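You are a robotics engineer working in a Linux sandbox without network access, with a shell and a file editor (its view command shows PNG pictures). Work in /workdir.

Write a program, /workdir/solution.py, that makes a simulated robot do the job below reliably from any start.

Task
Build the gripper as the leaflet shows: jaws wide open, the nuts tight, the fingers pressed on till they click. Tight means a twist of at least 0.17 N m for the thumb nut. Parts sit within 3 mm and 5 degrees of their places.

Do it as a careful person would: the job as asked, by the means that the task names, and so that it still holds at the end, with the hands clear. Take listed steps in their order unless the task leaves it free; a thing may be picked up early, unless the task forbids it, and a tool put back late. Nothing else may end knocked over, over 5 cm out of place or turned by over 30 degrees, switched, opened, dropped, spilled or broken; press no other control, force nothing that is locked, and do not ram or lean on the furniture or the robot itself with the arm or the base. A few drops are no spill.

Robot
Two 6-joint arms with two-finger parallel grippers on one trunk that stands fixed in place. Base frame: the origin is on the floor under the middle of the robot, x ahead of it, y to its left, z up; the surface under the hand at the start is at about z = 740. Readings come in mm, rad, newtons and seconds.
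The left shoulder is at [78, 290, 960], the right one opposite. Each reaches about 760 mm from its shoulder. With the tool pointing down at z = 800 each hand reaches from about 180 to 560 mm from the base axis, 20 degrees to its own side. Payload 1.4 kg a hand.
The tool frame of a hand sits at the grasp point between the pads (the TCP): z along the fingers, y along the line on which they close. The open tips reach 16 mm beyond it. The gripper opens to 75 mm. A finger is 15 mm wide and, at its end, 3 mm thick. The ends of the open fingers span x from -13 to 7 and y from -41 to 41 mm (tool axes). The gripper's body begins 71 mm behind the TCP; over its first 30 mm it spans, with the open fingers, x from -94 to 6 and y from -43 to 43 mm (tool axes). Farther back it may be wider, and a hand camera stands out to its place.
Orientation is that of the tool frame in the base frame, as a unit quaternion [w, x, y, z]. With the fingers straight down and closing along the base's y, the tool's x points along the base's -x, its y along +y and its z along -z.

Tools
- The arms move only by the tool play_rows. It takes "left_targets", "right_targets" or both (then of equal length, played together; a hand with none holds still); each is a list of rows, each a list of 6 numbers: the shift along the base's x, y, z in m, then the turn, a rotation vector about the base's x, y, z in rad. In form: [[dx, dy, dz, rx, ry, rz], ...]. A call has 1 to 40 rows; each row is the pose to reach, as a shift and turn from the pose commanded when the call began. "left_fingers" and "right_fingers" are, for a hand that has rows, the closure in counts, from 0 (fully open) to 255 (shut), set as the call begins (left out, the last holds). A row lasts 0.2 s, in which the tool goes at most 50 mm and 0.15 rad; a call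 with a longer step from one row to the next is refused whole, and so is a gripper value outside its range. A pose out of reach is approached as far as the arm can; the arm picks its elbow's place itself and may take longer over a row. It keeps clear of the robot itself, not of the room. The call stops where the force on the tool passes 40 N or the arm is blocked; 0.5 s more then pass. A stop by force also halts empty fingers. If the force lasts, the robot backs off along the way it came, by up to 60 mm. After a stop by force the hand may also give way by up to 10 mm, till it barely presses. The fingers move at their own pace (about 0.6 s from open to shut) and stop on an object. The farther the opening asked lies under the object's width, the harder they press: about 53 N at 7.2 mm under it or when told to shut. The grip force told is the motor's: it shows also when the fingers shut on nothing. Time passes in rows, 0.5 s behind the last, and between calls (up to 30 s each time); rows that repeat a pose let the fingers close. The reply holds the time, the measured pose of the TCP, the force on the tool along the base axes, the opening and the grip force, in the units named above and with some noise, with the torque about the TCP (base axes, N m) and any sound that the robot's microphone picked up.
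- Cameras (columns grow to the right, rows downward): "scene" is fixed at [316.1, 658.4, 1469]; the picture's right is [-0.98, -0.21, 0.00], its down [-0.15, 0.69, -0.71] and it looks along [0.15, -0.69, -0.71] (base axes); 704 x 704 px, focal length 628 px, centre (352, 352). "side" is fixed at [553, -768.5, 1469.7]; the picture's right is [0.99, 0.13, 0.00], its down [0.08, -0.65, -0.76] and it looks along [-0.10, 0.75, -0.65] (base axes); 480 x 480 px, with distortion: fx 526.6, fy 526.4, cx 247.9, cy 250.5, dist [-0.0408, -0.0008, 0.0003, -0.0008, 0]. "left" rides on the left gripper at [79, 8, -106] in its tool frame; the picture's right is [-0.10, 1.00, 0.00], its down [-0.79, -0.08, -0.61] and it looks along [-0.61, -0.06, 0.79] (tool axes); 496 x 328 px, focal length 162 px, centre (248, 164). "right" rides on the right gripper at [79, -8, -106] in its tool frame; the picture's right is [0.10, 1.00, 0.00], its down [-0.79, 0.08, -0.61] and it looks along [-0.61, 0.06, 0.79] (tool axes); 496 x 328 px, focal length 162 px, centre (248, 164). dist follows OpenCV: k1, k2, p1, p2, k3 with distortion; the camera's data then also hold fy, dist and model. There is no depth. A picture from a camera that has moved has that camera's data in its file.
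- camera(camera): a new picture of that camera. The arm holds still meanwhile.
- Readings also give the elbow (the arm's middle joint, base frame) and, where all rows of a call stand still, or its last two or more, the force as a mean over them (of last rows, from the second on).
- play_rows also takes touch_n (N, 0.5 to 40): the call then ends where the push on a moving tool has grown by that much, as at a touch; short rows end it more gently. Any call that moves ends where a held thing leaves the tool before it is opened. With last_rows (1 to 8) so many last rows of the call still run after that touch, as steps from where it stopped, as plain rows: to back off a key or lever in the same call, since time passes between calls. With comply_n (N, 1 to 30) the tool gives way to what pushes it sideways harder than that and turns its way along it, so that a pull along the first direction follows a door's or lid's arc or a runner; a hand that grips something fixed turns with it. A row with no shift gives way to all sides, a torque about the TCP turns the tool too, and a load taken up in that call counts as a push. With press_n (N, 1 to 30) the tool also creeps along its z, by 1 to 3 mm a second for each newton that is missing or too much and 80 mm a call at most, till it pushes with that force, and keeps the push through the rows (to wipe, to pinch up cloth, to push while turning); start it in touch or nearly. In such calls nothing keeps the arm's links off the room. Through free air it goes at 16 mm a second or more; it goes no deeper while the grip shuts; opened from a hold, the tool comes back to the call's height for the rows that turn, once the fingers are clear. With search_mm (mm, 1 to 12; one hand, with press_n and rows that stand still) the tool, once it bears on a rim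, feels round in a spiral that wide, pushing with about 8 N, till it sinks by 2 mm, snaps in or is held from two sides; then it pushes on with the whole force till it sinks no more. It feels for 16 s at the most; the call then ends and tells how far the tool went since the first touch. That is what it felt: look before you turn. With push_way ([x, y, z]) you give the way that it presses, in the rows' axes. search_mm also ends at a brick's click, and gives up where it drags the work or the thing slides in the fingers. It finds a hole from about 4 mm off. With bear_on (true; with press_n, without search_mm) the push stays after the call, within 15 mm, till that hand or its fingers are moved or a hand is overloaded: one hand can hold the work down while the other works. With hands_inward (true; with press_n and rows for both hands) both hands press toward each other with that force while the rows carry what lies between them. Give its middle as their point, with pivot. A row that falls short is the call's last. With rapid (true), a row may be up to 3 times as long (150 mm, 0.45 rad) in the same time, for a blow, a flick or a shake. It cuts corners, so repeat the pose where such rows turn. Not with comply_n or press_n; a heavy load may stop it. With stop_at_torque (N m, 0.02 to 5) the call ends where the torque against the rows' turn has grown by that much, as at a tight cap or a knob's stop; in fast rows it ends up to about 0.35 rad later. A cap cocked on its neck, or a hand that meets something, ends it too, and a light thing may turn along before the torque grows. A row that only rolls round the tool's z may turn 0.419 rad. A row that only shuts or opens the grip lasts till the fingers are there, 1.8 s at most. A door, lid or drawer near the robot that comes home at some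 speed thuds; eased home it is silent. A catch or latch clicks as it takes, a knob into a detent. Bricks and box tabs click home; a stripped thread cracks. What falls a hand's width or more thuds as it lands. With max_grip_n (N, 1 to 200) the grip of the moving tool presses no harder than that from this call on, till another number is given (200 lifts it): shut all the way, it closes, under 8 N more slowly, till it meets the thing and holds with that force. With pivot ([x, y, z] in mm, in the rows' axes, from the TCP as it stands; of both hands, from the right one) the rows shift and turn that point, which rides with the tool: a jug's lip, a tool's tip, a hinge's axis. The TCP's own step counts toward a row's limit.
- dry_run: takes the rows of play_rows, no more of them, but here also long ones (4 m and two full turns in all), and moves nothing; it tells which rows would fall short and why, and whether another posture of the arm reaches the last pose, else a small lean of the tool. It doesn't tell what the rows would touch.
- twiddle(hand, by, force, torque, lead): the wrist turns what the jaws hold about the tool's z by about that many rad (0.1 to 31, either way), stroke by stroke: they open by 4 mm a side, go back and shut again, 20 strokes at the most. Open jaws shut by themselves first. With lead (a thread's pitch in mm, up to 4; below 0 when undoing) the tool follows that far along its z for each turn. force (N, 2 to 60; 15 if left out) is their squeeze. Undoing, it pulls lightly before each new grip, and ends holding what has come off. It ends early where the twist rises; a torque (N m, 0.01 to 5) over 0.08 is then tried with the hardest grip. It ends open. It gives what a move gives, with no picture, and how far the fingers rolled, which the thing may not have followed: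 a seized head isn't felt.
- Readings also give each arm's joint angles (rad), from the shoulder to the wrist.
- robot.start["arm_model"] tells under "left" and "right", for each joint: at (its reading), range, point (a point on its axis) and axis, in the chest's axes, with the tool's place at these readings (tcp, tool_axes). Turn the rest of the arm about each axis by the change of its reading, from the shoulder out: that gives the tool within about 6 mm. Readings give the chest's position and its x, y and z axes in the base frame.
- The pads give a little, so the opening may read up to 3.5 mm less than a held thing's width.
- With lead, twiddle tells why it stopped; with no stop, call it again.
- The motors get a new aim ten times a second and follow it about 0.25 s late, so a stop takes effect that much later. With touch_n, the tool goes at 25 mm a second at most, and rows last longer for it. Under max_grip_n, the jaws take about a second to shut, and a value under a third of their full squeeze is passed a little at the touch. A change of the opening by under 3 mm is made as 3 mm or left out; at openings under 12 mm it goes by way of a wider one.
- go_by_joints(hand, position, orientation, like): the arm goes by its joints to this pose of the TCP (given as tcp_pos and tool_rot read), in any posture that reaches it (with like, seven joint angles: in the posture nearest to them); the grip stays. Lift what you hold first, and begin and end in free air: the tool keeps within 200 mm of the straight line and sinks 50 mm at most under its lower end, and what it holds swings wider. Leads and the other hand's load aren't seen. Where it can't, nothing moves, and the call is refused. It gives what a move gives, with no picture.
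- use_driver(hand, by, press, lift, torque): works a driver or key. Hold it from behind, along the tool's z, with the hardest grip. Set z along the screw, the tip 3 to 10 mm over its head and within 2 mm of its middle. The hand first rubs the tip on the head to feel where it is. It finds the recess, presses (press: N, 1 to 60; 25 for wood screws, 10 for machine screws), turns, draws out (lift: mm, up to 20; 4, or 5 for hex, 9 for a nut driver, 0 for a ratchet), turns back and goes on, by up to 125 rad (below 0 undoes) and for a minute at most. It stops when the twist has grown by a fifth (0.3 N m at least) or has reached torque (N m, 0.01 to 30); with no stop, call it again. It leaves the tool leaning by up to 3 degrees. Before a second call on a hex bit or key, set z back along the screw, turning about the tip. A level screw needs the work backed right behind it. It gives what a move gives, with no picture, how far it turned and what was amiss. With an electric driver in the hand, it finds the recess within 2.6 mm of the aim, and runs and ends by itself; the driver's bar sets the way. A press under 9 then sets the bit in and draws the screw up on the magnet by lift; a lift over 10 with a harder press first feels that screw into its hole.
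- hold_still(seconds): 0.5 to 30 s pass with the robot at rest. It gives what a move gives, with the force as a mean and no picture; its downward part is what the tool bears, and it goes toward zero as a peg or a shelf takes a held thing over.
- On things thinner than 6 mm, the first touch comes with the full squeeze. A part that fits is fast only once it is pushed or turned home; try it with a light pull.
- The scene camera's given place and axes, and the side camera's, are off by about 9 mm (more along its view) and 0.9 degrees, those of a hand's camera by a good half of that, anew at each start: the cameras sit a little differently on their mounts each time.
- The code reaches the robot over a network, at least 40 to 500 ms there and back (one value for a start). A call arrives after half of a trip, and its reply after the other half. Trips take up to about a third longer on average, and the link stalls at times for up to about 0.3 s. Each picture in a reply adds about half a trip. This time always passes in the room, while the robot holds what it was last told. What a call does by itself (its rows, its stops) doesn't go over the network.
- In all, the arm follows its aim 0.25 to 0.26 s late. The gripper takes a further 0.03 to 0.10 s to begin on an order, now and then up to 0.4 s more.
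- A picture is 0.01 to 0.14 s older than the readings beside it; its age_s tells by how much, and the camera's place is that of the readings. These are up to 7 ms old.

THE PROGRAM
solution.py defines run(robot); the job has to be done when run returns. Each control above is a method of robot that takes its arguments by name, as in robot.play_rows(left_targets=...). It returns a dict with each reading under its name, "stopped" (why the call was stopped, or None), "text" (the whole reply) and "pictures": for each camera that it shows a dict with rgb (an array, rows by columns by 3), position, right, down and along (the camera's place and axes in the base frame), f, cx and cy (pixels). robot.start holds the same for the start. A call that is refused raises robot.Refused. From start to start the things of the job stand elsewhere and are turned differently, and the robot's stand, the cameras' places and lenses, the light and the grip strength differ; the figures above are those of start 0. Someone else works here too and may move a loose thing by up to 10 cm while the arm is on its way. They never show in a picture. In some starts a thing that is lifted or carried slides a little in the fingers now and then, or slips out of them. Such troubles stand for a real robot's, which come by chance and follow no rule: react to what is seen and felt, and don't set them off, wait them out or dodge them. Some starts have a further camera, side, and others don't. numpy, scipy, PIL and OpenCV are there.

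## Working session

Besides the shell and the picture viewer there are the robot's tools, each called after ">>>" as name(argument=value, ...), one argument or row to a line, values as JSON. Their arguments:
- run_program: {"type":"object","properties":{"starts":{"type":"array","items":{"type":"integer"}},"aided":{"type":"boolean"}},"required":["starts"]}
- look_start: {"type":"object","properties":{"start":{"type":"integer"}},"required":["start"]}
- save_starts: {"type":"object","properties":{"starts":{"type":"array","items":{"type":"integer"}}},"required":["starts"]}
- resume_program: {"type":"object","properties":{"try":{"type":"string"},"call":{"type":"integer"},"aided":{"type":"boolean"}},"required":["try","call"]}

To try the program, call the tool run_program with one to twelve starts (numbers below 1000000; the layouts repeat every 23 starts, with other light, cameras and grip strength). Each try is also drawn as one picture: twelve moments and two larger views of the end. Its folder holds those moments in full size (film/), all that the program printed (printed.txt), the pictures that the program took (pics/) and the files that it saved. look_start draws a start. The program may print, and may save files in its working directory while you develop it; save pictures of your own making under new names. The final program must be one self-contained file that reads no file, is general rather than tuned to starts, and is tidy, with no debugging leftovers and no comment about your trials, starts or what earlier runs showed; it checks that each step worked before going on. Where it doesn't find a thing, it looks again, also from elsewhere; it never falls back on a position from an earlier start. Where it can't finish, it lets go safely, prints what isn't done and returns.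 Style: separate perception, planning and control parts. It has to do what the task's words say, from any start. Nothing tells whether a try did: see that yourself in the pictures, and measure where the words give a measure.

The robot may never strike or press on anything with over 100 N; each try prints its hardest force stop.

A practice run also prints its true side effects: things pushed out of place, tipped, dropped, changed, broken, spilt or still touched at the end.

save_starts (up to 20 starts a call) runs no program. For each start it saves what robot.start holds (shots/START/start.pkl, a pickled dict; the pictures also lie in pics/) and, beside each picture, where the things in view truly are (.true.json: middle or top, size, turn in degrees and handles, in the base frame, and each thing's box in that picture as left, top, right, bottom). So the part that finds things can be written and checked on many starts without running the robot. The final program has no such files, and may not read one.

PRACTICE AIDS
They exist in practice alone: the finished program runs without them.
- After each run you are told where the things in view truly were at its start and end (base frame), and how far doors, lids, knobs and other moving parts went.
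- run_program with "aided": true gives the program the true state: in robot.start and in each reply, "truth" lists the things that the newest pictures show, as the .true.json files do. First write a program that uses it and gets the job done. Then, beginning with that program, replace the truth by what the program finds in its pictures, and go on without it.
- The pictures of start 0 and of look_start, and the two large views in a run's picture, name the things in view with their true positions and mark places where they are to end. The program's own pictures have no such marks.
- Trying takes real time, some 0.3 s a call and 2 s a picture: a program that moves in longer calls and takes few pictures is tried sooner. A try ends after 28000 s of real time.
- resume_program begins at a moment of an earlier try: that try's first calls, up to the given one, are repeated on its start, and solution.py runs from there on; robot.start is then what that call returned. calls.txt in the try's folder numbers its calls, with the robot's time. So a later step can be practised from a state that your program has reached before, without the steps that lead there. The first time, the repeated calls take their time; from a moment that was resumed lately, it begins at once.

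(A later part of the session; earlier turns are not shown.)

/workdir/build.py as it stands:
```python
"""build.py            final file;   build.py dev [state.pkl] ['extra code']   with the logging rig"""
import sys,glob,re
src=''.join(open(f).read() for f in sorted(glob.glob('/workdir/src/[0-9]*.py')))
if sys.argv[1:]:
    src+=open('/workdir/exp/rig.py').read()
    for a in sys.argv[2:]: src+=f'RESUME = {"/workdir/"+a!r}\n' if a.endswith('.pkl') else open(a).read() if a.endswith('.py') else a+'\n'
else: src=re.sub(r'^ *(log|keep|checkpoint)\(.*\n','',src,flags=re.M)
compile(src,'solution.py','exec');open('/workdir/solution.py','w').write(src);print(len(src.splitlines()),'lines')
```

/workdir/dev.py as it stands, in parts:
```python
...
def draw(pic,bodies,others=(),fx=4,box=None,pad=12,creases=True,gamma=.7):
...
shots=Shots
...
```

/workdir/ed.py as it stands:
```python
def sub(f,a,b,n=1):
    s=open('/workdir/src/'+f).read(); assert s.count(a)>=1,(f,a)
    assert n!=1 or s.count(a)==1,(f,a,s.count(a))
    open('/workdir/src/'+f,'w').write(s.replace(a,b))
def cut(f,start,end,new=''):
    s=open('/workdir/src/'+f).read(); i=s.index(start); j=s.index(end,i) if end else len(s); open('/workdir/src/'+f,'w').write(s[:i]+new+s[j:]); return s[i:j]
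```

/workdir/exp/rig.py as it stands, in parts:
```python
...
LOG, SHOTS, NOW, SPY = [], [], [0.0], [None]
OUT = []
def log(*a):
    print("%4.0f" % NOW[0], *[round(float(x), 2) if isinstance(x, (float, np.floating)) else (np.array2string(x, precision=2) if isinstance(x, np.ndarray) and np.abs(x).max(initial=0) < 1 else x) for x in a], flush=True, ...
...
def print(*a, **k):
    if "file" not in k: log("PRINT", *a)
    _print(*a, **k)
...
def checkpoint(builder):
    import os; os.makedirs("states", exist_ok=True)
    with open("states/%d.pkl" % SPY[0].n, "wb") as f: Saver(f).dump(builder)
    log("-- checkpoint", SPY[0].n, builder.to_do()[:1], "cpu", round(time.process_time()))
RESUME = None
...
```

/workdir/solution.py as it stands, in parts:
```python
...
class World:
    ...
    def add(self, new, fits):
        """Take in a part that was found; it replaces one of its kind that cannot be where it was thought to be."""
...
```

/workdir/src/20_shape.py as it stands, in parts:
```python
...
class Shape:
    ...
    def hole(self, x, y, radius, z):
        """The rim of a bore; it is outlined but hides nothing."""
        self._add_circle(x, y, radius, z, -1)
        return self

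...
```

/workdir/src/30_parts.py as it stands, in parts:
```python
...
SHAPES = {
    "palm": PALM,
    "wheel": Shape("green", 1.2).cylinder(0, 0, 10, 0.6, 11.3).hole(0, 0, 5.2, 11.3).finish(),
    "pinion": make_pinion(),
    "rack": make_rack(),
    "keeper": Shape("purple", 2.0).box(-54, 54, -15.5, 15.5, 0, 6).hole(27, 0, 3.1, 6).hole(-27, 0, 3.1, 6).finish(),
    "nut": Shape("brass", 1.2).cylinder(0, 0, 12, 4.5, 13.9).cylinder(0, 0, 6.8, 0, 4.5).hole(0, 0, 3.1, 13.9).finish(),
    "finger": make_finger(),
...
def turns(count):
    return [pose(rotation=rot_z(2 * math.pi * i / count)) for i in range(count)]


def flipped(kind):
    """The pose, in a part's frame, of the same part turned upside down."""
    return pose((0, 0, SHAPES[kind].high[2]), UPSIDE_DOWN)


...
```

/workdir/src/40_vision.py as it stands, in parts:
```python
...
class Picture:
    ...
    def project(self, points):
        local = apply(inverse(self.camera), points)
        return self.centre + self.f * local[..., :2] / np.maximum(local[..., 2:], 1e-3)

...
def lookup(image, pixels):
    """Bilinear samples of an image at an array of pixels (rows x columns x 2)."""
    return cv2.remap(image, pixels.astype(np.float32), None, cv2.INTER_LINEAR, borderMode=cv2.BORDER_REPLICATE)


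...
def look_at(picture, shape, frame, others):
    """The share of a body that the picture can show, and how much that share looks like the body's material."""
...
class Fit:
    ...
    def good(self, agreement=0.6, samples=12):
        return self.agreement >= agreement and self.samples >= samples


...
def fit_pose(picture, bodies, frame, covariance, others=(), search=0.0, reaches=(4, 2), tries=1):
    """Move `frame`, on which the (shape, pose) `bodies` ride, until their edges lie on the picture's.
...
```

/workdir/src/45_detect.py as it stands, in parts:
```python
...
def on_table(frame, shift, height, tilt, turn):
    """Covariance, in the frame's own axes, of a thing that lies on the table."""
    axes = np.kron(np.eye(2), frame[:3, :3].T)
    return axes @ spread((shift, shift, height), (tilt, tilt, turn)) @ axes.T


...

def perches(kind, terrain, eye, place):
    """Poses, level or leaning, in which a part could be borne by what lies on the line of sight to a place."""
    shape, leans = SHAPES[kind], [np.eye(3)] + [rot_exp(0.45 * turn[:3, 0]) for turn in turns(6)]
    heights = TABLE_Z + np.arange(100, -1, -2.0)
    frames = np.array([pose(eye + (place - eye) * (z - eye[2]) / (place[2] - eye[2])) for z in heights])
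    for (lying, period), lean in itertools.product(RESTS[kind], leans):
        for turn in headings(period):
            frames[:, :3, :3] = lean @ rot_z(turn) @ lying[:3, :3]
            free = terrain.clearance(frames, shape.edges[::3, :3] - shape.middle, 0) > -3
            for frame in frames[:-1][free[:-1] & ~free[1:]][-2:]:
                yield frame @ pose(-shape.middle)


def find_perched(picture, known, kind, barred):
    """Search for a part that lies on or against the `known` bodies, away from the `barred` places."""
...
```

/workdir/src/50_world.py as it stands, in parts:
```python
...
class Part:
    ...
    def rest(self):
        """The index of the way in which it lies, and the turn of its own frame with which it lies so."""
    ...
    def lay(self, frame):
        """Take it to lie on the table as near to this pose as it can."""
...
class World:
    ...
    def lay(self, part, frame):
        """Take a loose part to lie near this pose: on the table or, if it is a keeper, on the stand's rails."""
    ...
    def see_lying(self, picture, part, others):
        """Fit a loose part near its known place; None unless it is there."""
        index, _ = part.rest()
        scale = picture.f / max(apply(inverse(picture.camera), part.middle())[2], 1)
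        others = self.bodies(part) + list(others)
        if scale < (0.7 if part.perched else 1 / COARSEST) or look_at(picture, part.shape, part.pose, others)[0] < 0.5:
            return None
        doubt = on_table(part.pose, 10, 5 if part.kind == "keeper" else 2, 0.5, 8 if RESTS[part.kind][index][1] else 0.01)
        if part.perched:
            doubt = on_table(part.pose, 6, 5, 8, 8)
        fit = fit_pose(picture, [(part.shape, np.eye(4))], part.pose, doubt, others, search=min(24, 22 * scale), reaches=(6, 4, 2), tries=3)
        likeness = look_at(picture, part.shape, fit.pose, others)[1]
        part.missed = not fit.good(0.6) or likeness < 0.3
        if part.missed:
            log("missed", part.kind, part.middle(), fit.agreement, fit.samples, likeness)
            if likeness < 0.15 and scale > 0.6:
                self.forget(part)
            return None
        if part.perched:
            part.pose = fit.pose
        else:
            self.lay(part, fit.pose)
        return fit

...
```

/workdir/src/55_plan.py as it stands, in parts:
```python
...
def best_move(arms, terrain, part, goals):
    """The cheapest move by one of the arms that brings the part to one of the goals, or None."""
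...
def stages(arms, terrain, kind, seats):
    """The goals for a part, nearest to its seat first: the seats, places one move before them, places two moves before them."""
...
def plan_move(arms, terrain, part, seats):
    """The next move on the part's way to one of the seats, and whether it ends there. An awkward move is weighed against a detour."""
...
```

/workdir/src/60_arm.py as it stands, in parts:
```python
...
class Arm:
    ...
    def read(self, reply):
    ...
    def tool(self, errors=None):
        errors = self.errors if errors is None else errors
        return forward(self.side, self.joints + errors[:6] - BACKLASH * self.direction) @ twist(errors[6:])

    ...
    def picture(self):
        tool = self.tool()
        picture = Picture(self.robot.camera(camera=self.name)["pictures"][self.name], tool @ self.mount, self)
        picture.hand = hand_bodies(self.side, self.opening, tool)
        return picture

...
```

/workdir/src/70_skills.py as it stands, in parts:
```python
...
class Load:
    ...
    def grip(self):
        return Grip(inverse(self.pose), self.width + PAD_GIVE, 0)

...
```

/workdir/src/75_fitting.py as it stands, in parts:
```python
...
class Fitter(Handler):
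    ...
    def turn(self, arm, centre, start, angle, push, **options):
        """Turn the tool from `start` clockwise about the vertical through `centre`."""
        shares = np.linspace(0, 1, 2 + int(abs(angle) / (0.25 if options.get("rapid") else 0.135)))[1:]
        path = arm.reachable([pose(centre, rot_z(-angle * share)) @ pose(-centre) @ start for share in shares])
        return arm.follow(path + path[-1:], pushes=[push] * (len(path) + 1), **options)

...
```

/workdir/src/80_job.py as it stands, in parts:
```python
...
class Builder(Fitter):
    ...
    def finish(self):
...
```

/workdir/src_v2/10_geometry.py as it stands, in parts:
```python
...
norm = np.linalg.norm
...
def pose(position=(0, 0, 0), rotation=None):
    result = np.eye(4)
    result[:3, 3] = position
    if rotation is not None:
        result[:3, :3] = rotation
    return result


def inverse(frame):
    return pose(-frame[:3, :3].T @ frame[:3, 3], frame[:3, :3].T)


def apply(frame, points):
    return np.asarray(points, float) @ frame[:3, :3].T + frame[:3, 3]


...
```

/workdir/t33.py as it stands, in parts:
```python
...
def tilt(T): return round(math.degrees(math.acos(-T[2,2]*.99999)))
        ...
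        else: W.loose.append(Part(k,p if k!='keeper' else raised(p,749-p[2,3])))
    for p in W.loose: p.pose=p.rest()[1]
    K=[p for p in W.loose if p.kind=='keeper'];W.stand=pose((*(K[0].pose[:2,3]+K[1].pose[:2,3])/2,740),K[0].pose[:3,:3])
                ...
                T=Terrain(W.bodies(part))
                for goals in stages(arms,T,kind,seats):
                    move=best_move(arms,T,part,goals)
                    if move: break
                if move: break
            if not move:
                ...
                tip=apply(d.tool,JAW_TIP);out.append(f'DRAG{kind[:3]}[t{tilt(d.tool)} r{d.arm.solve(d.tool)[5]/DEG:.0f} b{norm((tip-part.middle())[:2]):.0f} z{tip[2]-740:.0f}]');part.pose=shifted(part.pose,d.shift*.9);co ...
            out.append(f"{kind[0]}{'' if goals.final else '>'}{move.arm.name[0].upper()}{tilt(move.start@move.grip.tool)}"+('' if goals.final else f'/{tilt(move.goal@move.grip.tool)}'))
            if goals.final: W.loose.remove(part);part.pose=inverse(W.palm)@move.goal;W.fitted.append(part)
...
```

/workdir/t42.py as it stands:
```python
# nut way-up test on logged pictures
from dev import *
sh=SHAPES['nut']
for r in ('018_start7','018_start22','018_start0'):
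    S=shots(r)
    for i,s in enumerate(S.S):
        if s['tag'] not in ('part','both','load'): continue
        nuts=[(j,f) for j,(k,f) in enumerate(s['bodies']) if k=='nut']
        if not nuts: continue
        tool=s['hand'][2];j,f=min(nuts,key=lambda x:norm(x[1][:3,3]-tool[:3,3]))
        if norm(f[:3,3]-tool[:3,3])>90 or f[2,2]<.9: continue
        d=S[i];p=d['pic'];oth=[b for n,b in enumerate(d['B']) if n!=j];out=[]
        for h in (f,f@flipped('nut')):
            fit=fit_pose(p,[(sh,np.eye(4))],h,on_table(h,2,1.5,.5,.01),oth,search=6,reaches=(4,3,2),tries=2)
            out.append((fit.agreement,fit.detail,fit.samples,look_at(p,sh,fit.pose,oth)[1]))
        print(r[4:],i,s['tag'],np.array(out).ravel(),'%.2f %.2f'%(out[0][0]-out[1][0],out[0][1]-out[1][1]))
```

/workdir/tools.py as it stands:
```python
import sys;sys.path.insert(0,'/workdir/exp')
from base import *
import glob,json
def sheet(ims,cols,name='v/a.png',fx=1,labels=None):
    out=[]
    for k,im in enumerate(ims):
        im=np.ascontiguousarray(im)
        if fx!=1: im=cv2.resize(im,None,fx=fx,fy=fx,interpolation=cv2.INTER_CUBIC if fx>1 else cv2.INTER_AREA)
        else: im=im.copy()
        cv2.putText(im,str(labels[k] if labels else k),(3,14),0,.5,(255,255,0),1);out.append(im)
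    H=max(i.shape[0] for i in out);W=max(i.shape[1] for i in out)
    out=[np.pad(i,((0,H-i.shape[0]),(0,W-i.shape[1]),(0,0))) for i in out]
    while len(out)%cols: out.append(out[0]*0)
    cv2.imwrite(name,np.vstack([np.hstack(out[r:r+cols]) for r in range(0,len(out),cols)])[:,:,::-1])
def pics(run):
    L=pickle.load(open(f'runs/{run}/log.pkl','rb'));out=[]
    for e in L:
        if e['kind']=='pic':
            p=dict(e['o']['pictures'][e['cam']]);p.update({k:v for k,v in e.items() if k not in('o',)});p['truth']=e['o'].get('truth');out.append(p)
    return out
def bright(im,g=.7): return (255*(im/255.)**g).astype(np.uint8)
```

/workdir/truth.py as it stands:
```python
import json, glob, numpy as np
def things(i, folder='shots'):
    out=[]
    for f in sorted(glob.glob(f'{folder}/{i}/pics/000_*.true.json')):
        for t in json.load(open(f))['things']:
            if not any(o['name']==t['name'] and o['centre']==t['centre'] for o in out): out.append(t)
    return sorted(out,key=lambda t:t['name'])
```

```bash
cd /workdir; cat > t43.py <<'EOF'
from dev import *
sh=SHAPES['nut'];ims=[];L=[]
for r,I in (('018_start7',(61,63,64,65,66,67,75,84)),('018_start22',(60,61))):
    S=shots(r)
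    for i in I:
        d=S[i];p=d['pic'];tool=d['hand'][2]
        f=min((f for k,f in d['bodies'] if k=='nut'),key=lambda f:norm(f[:3,3]-tool[:3,3]))
        c=p.project(apply(f,sh.middle)).astype(int)
        ims.append(cv2.resize(bright(p.rgb[c[1]-24:c[1]+24,c[0]-24:c[0]+24],.8),None,fx=5,fy=5,interpolation=cv2.INTER_CUBIC));L.append(f'{r[9:]} {i}')
        print(i,[(t['centre'],t['tilt']) for t in d['truth'] if t['name']=='thumb nut'],f[:3,3])
sheet(ims,5,labels=L)
EOF
python3 t43.py; grep -n "def sheet" -A8 tools.py | head -12
```

```text
61 [([350.0, -78.0, 747.0], 0), ([350.0, -224.0, 747.0], 0)] [ 243.303 -471.466  740.   ]
63 [([350.0, -78.0, 747.0], 0), ([350.0, -224.0, 747.0], 0)] [ 199.582 -356.582  740.   ]
64 [([350.0, -78.0, 747.0], 0), ([350.0, -224.0, 747.0], 0)] [ 198.642 -356.84   740.   ]
65 [([350.0, -78.0, 747.0], 0), ([350.0, -224.0, 747.0], 0)] [ 395.79  -175.984  768.786]
66 [([350.0, -78.0, 747.0], 0), ([350.0, -224.0, 747.0], 0)] [ 397.923 -177.792  740.   ]
67 [([350.0, -78.0, 747.0], 0), ([350.0, -224.0, 747.0], 0)] [333.427 -52.673 789.22 ]
75 [([350.0, -78.0, 747.0], 0), ([350.0, -224.0, 747.0], 0)] [ 441.329 -295.36   740.   ]
84 [([350.0, -78.0, 747.0], 0), ([350.0, -224.0, 747.0], 0)] [ 441.301 -295.406  740.   ]
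60 [([559.0, 139.0, 747.0], 0), ([537.0, -332.0, 747.0], 0)] [ 345.911 -261.673  740.   ]
61 [([559.0, 139.0, 747.0], 0), ([537.0, -332.0, 747.0], 0)] [317.818 -41.652 788.344]
4:def sheet(ims,cols,name='v/a.png',fx=1,labels=None):
5-    out=[]
6-    for k,im in enumerate(ims):
7-        im=np.ascontiguousarray(im)
8-        if fx!=1: im=cv2.resize(im,None,fx=fx,fy=fx,interpolation=cv2.INTER_CUBIC if fx>1 else cv2.INTER_AREA)
9-        else: im=im.copy()
10-        cv2.putText(im,str(labels[k] if labels else k),(3,14),0,.5,(255,255,0),1);out.append(im)
11-    H=max(i.shape[0] for i in out);W=max(i.shape[1] for i in out)
12-    out=[np.pad(i,((0,H-i.shape[0]),(0,W-i.shape[1]),(0,0))) for i in out]
```

View /workdir/v/a.png

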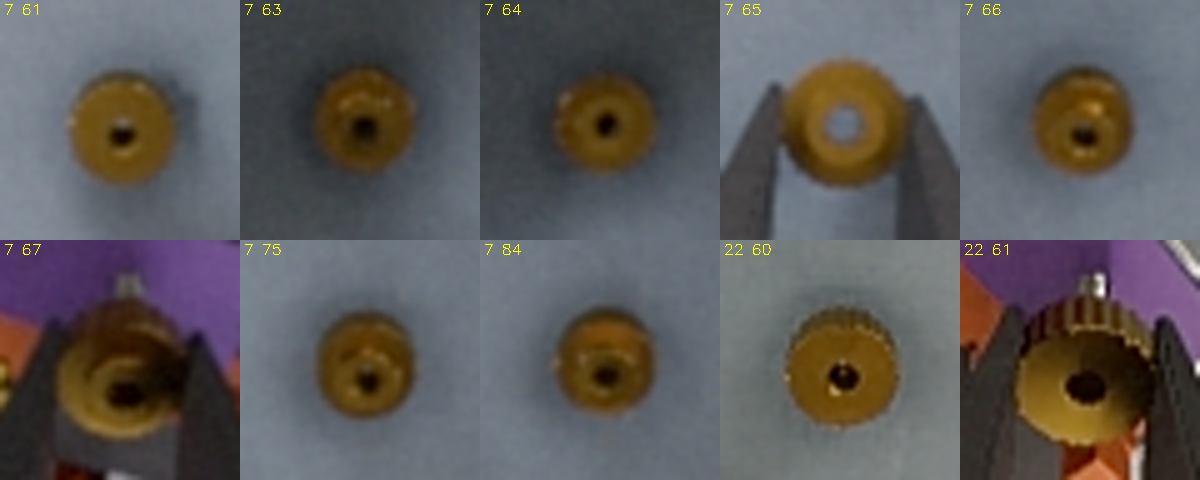

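```bash
cd /workdir; python3 - <<'EOF'
from ed import *
sub('30_parts.py','.hole(0, 0, 3.1, 13.9).finish()','.hole(0, 0, 3.1, 13.9).hole(0, 0, 3.3, 0).finish()')
EOF
python3 - <<'EOF'
s=open('/workdir/t42.py').read()
s=s.replace("out.append((fit.agreement,fit.detail,fit.samples,look_at(p,sh,fit.pose,oth)[1]))","""top=apply(fit.pose,[(r_*math.cos(a),r_*math.sin(a),13.9*(h[2,2]>0)) for r_ in (1,2.2) for a in np.arange(8)*.785]);out.append((fit.agreement,fit.detail,lookup(p.rgb,p.project(top)[None]).mean()))""")
s=s.replace("'%.2f %.2f'%(out[0][0]-out[1][0],out[0][1]-out[1][1])","'%.2f %.2f'%(out[0][1]-out[1][1],out[0][2]/out[1][2])").replace("if norm(f[:3,3]-tool[:3,3])>90","if s['tag']=='both' and j!=len(s['bodies'])-1 or norm(f[:3,3]-tool[:3,3])>90")
open('/workdir/t42.py','w').write(s)
EOF
python3 t42.py | awk '{print $1,$2,$3,$(NF-1),$NF}' | paste - - - 
```

```text
start7 61 part 0.22 0.53	start7 63 part 0.13 1.01	start7 64 part 0.10 1.03
start7 65 load 0.29 1.01	start7 66 part -0.02 1.47	start7 67 both -0.21 1.53
start7 68 both 0.02 0.92	start7 69 both 0.40 0.18	start7 70 both 0.12 0.65
start7 71 both 0.03 1.05	start7 72 both 0.11 1.28	start7 73 both 0.01 0.45
start7 74 load 0.11 0.77	start7 75 part -0.07 1.52	start7 76 both -0.37 1.64
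start7 77 both -0.21 1.36	start7 78 both -0.10 1.05	start7 79 both 0.43 0.12
start7 80 both -0.20 1.43	start7 81 both -0.29 1.66	start7 82 both -0.11 0.93
start7 83 load 0.09 1.07	start7 84 part 0.15 1.06	start7 85 both -0.11 1.70
start22 38 part 0.60 0.22	start22 60 part 0.40 0.38	start22 61 both 0.49 0.11
start22 62 both 0.43 0.07	start22 63 both 0.46 0.07	start22 69 part 0.52 0.33
start22 70 both 0.36 0.07	start22 71 both 0.49 0.04	start22 77 part 0.54 0.31
start22 78 both 0.55 0.15	start22 79 both 0.52 0.08	start22 85 part 0.54 0.41
start22 86 both 0.24 0.35	start22 87 both 0.48 0.25	start0 48 part 0.54 0.31
start0 51 part 0.56 0.29	start0 83 part 0.51 0.40	start0 84 both 0.54 0.09
start0 85 both 0.39 0.05	start0 91 part 0.53 0.33	start0 92 both 0.56 0.10
start0 93 both 0.46 0.09	start0 94 both 0.60 0.08	start0 100 part 0.53 0.27
start0 101 both 0.57 0.19	start0 102 both 0.57 0.12	start0 110 part 0.52 0.30
start0 111 load 0.58 0.28	start0 112 load 0.62 0.29	start0 113 part 0.54 0.40
start0 114 both 0.51 0.17	start0 115 both 0.55 0.13	start0 116 both 0.53 0.11
```

```bash
cd /workdir; python3 - <<'EOF'
from ed import *
W='50_world.py'
sub(W,'''        if part.perched:
            part.pose = fit.pose
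''','''        if part.kind == "nut" and part.kind in self.strayed and index < 2 and scale > 0.9:
            fit = settle_way_up(picture, fit, others)
        if part.perched:
            part.pose = fit.pose
''')
sub('45_detect.py','def perches(','''def settle_way_up(picture, fit, others):
    """A nut's outline is much the same either way up, but seen from the side its dark bore is not at the same place."""
    def brightness(fit):
        upright = fit.pose[2, 2] > 0
        bore = [(*(radius * turn[:2, 0]), shape.high[2] * upright) for radius in (1, 2.2) for turn in turns(8)]
        return lookup(picture.rgb, picture.project(apply(fit.pose, bore))[None]).mean() * (1.2 if upright else 1)

    shape, turned, sight = SHAPES["nut"], fit.pose @ flipped("nut"), (fit.pose - picture.camera)[:3, 3]
    if abs(sight @ turned[:3, 2]) > 0.96 * norm(sight):
        return fit
    other = fit_pose(picture, [(shape, np.eye(4))], turned, on_table(turned, 3, 2, 0.5, 0.01), others, search=6, reaches=(4, 3, 2), tries=2)
    return min(fit, other, key=brightness) if other.good() else fit


def perches(''')
EOF
for r in 0 3 7; do tail -3 runs/018_start$r/full.txt | cut -c1-150; done; python3 - <<'EOF'
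from dev import *
ims=[];L=[]
for r in ('018_start0','018_start3','018_start7'):
    S=shots(r);n=len(S)
    for i in (n-2,n-1):
        d=S[i];ims.append(bright(d['pic'].rgb,.8)[:328,:496]);L.append(f"{r} {i} {d['tag']}")
sheet(ims,2,labels=L)
EOF
```

```text
1816 pic 131 look
1816 inventory {'wheel': 0, 'pinion': 0, 'rack': 1, 'keeper': 0, 'nut': 0, 'finger': 2, 'pad': 3}
1816 PRINT Not done: finger, pad
1738 seen [ 1.   2.2  8.5  0.4 -0.3 -0.1]
1738 PRINT Trouble with the nut: the nut did not enter
1744 PRINT Not done: nut, finger, pad
1008 back [-0.57  0.35 -0.75  0.15  0.08 -0.13]
1011 PRINT Trouble with the nut: the jaws did not shut on the nut
1016 PRINT Not done: nut, finger, pad
```

View /workdir/v/a.png

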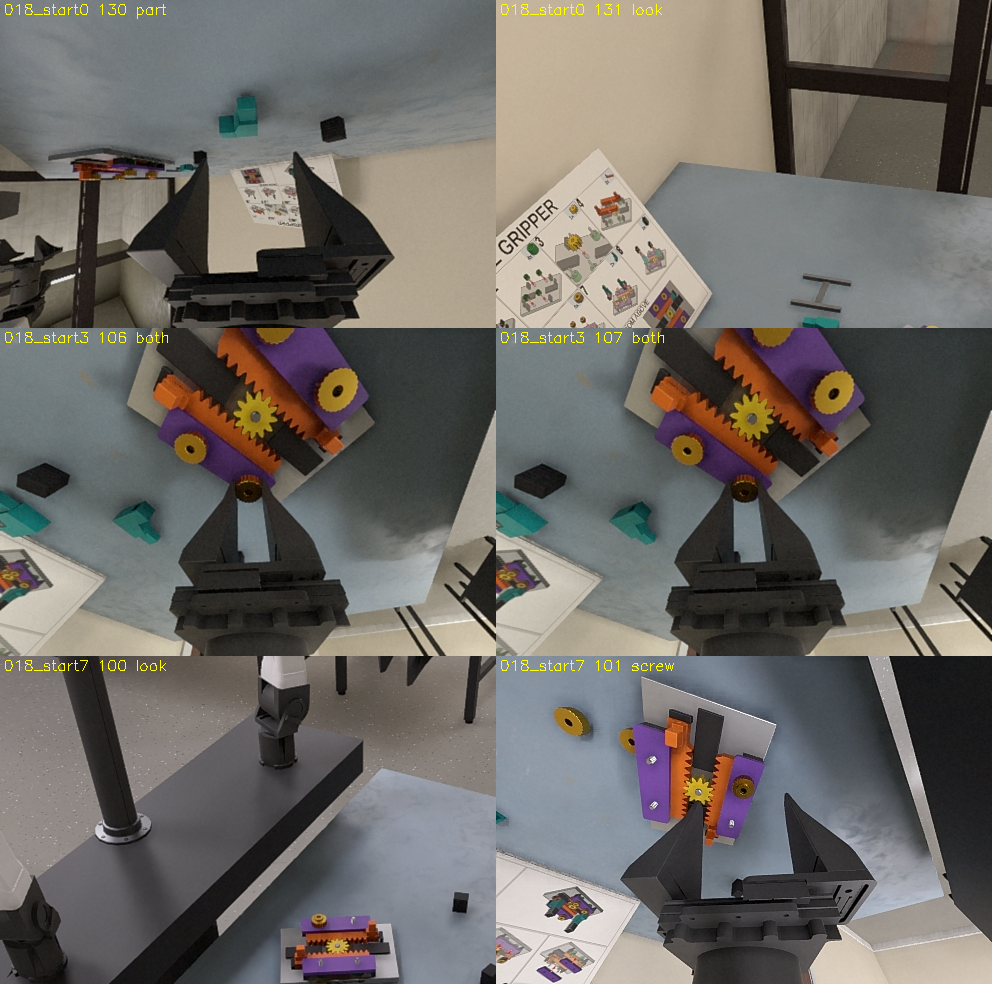

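```bash
cd /workdir; cat > t44.py <<'EOF'
from dev import *
import time
S=shots('018_start7');ims=[]
for i in (101,99,87):
    d=S[i];p=d['pic']
    if not d['hand']: continue
    palm=d['bodies'][0][1]
    known=[b for b,(k,f) in zip(d['B'],d['bodies']) if not(k=='nut' and f[2,3]>760)]
    t=time.time();fit=find_perched(p,known,'nut',[]);print(i,d['tag'],time.time()-t,fit and (fit.agreement,fit.detail,fit.samples,apply(inverse(palm)@fit.pose,SHAPES['nut'].middle),fit.pose[2,:3]))
    if fit: ims.append(draw(p,[(SHAPES['nut'],fit.pose)],known,fx=300))
    for kind in ('wheel','pinion','rack','keeper','finger','pad'):
        t=time.time();fit=find_perched(p,d['B'],kind,[]);print('  ',kind,round(time.time()-t,1),fit and (fit.agreement,fit.samples,fit.pose[:3,3]))
sheet(ims,3)
EOF
python3 t44.py
python3 - <<'EOF'
s=open('/workdir/t33.py').read()
s=s.replace("for p in W.loose: p.pose=p.rest()[1]","for p in W.loose: p.lay(p.pose)")
s=s.replace("""                for goals in stages(arms,T,kind,seats):
                    move=best_move(arms,T,part,goals)
                    if move: break
""","""                move,final=plan_move(arms,T,part,seats)
""").replace("goals.final","final").replace("{tilt(move.start@move.grip.tool)}\"+","{tilt(move.start@move.grip.tool)}\"+(f'(c{move.cost:.0f})' if move.cost>11 else '')+")
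open('/workdir/t33.py','w').write(s)
EOF
(timeout 560 python3 t33.py 0 1 2 3 4 5 6 7 8 9 10 11 > /tmp/a.txt 2>&1 &  timeout 560 python3 t33.py 12 13 14 15 16 17 18 19 20 21 22 > /tmp/b.txt 2>&1; wait); cat /tmp/a.txt /tmp/b.txt | cut -c1-330
```

```text
101 screw 0.7477068901062012 (np.float64(0.8316831683168316), np.float64(0.40313754870469737), np.int64(101), array([-30.943,  47.958,  41.164]), array([ 0.411,  0.77 , -0.489]))
   wheel 0.0 None
   pinion 0.0 None
   rack 1.1 None
   keeper 0.3 None
   finger 0.0 None
   pad 0.7 (np.float64(0.9332325664234035), np.int64(84), array([518.729, 222.769, 753.808]))
99 screw 0.8721969127655029 (np.float64(0.9418604651162791), np.float64(0.5138888888888888), np.int64(86), array([-26.628,  45.991,  33.965]), array([-0.418,  0.89 , -0.185]))
   wheel 0.0 None
   pinion 0.0 None
   rack 0.9 None
   keeper 0.2 None
   finger 0.0 None
   pad 0.5 (np.float64(0.9341168484744322), np.int64(84), array([521.538, 223.718, 753.711]))
87 screw 0.8224287033081055 (np.float64(0.9166666666666666), np.float64(0.4225352112676056), np.int64(84), array([-30.629,  45.146,  35.44 ]), array([-0.059,  0.93 , -0.362]))
   wheel 0.0 None
   pinion 0.0 None
   rack 1.1 None
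   keeper 0.3 None
   finger 0.0 None
   pad 0.7 (np.float64(0.9535200136280886), np.int64(83), array([490.075, 246.385, 751.884]))
0 site#0[345. -40.]165 l20 wL0 wR0 wR0 wR30 p>L45/45 pR0 rL15 rL5 kR0 kR10 nR0 nL0 nR0 n>R35/35 nR0 f>L35/55 fL0 f>R15(c19)/15 f>R35/55 fL5 pL0 pL10 9s
1 site#0[345.   0.]45 l0 wR0 wR0 wR0 wR0 pL5 r>L15/15 rL0 r>L30/30 rL0 kR5 DRAGkee[t34 r-33 b30 z6] kR5 nR0 nL0 n>L25/25 nR0 n>R30/30 nL0 f>L35/55 fL0 f>R10(c19)/10 f>L45/45 fL0 pL0 pL5 19s
2 site#0[345.   0.]150 l5 ~rac wR15 wL0 wL0 wR5 pL0 rL0 r>L25/25 rL5 kR20 DRAGkee[t42 r0 b33 z7] k>R30(c12)/30 kR0 nR0 nR0 nL0 n>L40/40 nL0 f>L45/45 fL0 none finger pL0 24s
3 stay wR0 wR10 wR15 w>R35/35 wL0 p>R50(c12)/50 pL0 rL0 rL15 kR0 kR10 nR0 nL0 n>R25/25 nR0 none nut f>L35/55 fR5 DRAGfin[t38 r102 b15 z10] DRAGfin[t34 r-33 b15 z11] f>R45/45 fR5 pL0 p>L30/30 pL0 21s
4 site#0[375.  40.]90 l10 wR0 wR0 wR0 wR10 pR0 rL0 rL15 kR5 DRAGkee[t34 r33 b30 z6] kR20 nL0 nR0 n>L30/30 nL0 n>R45/45 nL0 f>L0(c18)/0 f>L35/55 fR0 DRAGfin[t42 r0 b36 z12] DRAGfin[t22 r-66 b33 z12] f>L45/45 fL0 pL0 p>L20/20 pL5 25s
5 site#0[345.   0.]0 r0 wR0 wR0 wL30 w>R50(c12)/50 wL0 pL10 rL5 rL0 kR0 kR0 n>R20/20 nR0 n>R20/20 nR0 n>R25/25 nR0 n>R30/30 nL0 f>L5(c18)/5 f>R45/45 fR0 f>L25(c21)/25 f>R45/45 fR5 pL5 pL5 23s
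6 site#0[345.  60.]15 r0 ~rac wR0 wR0 wR0 wL5 p>L35/35 pR0 rL0 r>L25/25 rL0 kR0 DRAGkee[t14 r-66 b24 z6] kR5 nL0 nR0 nR0 n>R25/25 nL0 f>R15(c18)/15 f>L45/45 fL0 f>L0(c19)/0 f>L45/45 fL0 pL0 p>L50(c12)/50 pR0 36s
7 site#0[330.  40.]15 r0 wR0 wR0 wR5 wR30 pR20 rL0 rL10 kR0 kR0 nR0 nR0 nR0 nL0 f>R20(c20)/20 f>L45/45 fL0 f>L45/45 fL0 pL0 p>L20/20 pL0 7s
8 site#0[330.   0.]90 l20 ~whe ~pin wL0 wR5 wR15 w>R45/45 wL0 pR0 rL0 rL0 kR0 kR5 nR0 nR0 nR0 n>R35/35 nL0 f>L45/45 fL0 f>L40(c24)/40 f>R45/45 fR0 p>L15/15 pL0 p>R50(c12)/50 pR0 25s
9 site#0[ 345. -120.]150 l35 wR5 wR0 wR0 wR20 pR0 rL5 rR5 kR0 kR20 nR0 nR0 n>L25/25 nL0 DRAGnut[t62 r-68 b12 z17] n>R45/45 nR0 f>L0(c17)/0 f>R45/45 fR0 f>R35(c11)/55 fR10 pL5 p>L35/35 pR0 19s
10 site#0[345.   0.]60 l10 ~nut ~nut wL0 wR0 wR0 wR0 pL0 rL0 r>L30/30 rL0 kR0 kR0 nR0 nR0 nL0 nR0 f>L40/50 fL0 f>L40(c25)/40 f>R45/45 fR0 pL0 pL0 9s
11 site#0[345.   0.]150 l0 wR0 wL5 wR0 wR0 pR0 rL5 rL15 kR10 kR15 nR0 nR0 nR0 n>R40/40 nL0 f>L35/55 fR0 f>L30(c25)/30 f>R40/50 fR0 pL10 p>R15/15 pR0 8s
12 site#0[330.  20.]30 l0 wR0 wR0 wR0 wR0 pR0 rL0 rL5 kR10 DRAGkee[t38 r33 b30 z7] kR10 nL0 nR0 nR0 DRAGnut[t58 r103 b3 z17] n>R50(c12)/50 nL0 f>L35/55 fR5 f>L10(c19)/10 f>L45/45 fL0 pL0 p>L25/25 pL0 34s
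13 site#0[345.   0.]150 l5 ~whe ~rac wR0 wR0 wR5 DRAGwhe[t54 r-68 b9 z14] w>R40/40 wL0 p>R40/40 pL0 rR5 rL5 kR0 DRAGkee[t22 r0 b24 z7] kR0 nR0 nR0 nR0 n>R20/20 nR0 f>L45/45 fL0 f>L45/45 fL0 pL0 p>L25/25 pR5 40s
14 site#0[345.   0.]75 l5 ~nut wR0 wR0 wR0 wR0 pR15 rL0 r>L45/45 rR0 DRAGkee[t18 r-66 b24 z7] kR5 DRAGkee[t42 r0 b30 z7] DRAGkee[t18 r-66 b24 z7] kR0 nR0 nR0 nR0 n>R25/25 nL0 f>L45/45 fL0 none finger pL0 55s
15 site#0[345. 120.]30 r10 wR0 wR10 wR10 wR30 pL0 rR0 rL0 kR5 kR20 nR0 nL0 n>R0/0 nL0 n>R20/20 nL0 f>L50(c16)/40 fL0 f>R45/45 fL5 p>L25/25 pL0 p>L40/40 pL0 10s
16 site#0[330. -40.]90 l0 ~whe wR0 wR0 wL30 w>L40/40 wL0 pR20 rL5 rL0 kR20 k>R35(c16)/35 kR0 nR0 nR0 nR0 nR0 f>R35/55 fR0 f>L45/45 fL0 pL0 pL10 18s
17 site#0[360.   0.]30 l0 ~nut wR0 wR0 wL30 wL30 pL0 rL0 r>L15/15 rR5 kR5 k>R25/25 kR0 nR0 nL0 nR0 n>L40/40 nL0 f>L5(c18)/5 f>R45/45 fR0 f>L45/45 fL0 pL0 pL0 12s
18 site#0[345.   0.]165 l5 ~nut ~rac wR5 wR25 wR25 wR30 pR0 rR0 r>R35/35 rR0 kR0 kR0 nR0 nR0 nR0 nL0 f>L0(c18)/0 f>R40/50 fR0 f>L45/45 fL0 pL0 pL5 8s
19 site#0[345.   0.]90 l35 wR0 wR0 wR0 wR20 pR0 rL0 r>L35/35 rR0 kR0 kR5 nR0 nR0 nR0 n>R45/45 nL0 f>L5(c18)/5 f>R45/45 fR0 f>L40/50 fL0 pL0 p>L30/30 pR0 9s
20 site#0[345.   0.]0 r5 wR0 wR0 wR30 w>L40/40 wR0 pR0 rL0 rL20 kR0 kR0 nR0 nR0 n>R35/35 nL0 n>R40/40 nL0 f>L35/55 fR5 none finger pR5 10s
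21 site#0[330.   0.]90 r15 wR5 wR0 wR0 wR0 p>R45/45 pL0 rL0 rL10 kR0 DRAGkee[t22 r-0 b27 z2] kR0 nR0 nR0 nR0 n>R35/35 nL0 f>L35/55 fR0 DRAGfin[t38 r102 b36 z12] f>R45(c27)/45 f>L45/45 fL0 pL0 pL10 29s
22 site#0[345.   0.]150 r0 wR0 wL0 wR25 wR30 pR30 rR0 r>L30/30 rL5 kR0 kR5 nR0 nR0 nR0 nL0 f>L45/45 fL0 f>L45(c26)/45 f>R45/45 fR0 pL0 p>L15/15 pL10 8s
```

```bash
cd /workdir; python3 build.py dev; python3 -m pyflakes solution.py 2>&1 | head; cat > undef.py <<'EOF'
"""names that are used but never defined, attributes never set, and definitions never used"""
import ast,builtins,sys,re
src=open('/workdir/solution.py').read();t=ast.parse(src)
defs=set(dir(builtins));attrs=set();tops=set()
for n in ast.walk(t):
    if isinstance(n,(ast.FunctionDef,ast.ClassDef)): defs.add(n.name);attrs.add(n.name);tops.add(n.name)
    elif isinstance(n,ast.Name) and isinstance(n.ctx,ast.Store): defs.add(n.id);tops.add(n.id)
    elif isinstance(n,ast.arg): defs.add(n.arg)
    elif isinstance(n,ast.alias): defs.add((n.asname or n.name).split('.')[0])
    elif isinstance(n,ast.ExceptHandler) and n.name: defs.add(n.name)
    elif isinstance(n,ast.Attribute) and isinstance(n.ctx,ast.Store): attrs.add(n.attr);tops.add(n.attr)
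print('undefined',{n.id for n in ast.walk(t) if isinstance(n,ast.Name) and n.id not in defs})
own=('self','world','arm','load','part','fit','move','plan','picture','nut','grip','goals','terrain')
def root(n): return n.id if isinstance(n,ast.Name) else n.attr if isinstance(n,ast.Attribute) else ''
print('attrs',{n.attr for n in ast.walk(t) if isinstance(n,ast.Attribute) and root(n.value) in own and n.attr not in attrs})
used={n.id for n in ast.walk(t) if isinstance(n,ast.Name) and isinstance(n.ctx,ast.Load)}|{n.attr for n in ast.walk(t) if isinstance(n,ast.Attribute) and isinstance(n.ctx,ast.Load)}
print('unused',tops-used)
EOF
python3 undef.py; timeout 300 python3 fake.py 0 2>&1 | tail -5; grep -vE " (pic|hover) " /tmp/f/full.txt | tail -5 | cut -c1-200
```

```text
2418 lines
python3.13: No module named pyflakes
undefined set()
attrs {'ORIGIN', 'SIZE'}
unused {'__getattr__', 'persistent_load', 'persistent_id', '_', '__len__'}
1266 find palm 0.21 185 [721.8  -8.2 739.4]
1269 find palm 0.24 99 [ 312.  -120.5  741.6]
1278 find palm 0.37 230 [454.9 116.8 741. ]
1280 find palm 0.46 207 [477.8 277.8 740.3]
1282 find palm 0.0 0 [0. 0. 0.]
```

```bash
cd /workdir; python3 - <<'EOF'
s=open('exp/rig.py').read()
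s=s.replace('''    log("-- checkpoint"''','''    if NOW[0] > LIMIT[0] or COUNT[0] > LIMIT[1]: raise RuntimeError("dev limit")
    log("-- checkpoint"''')
s=s.replace('''    if "file" not in k: log("PRINT", *a)''','''    if "file" not in k: log("PRINT", *a); COUNT[0] += 1''')
s=s.replace('OUT = []\n','OUT, LIMIT, COUNT = [], [2400, 7], [0]\n')
open('exp/rig.py','w').write(s)
EOF
python3 build.py dev; cp -r src src_v3
```

```text
2419 lines
```

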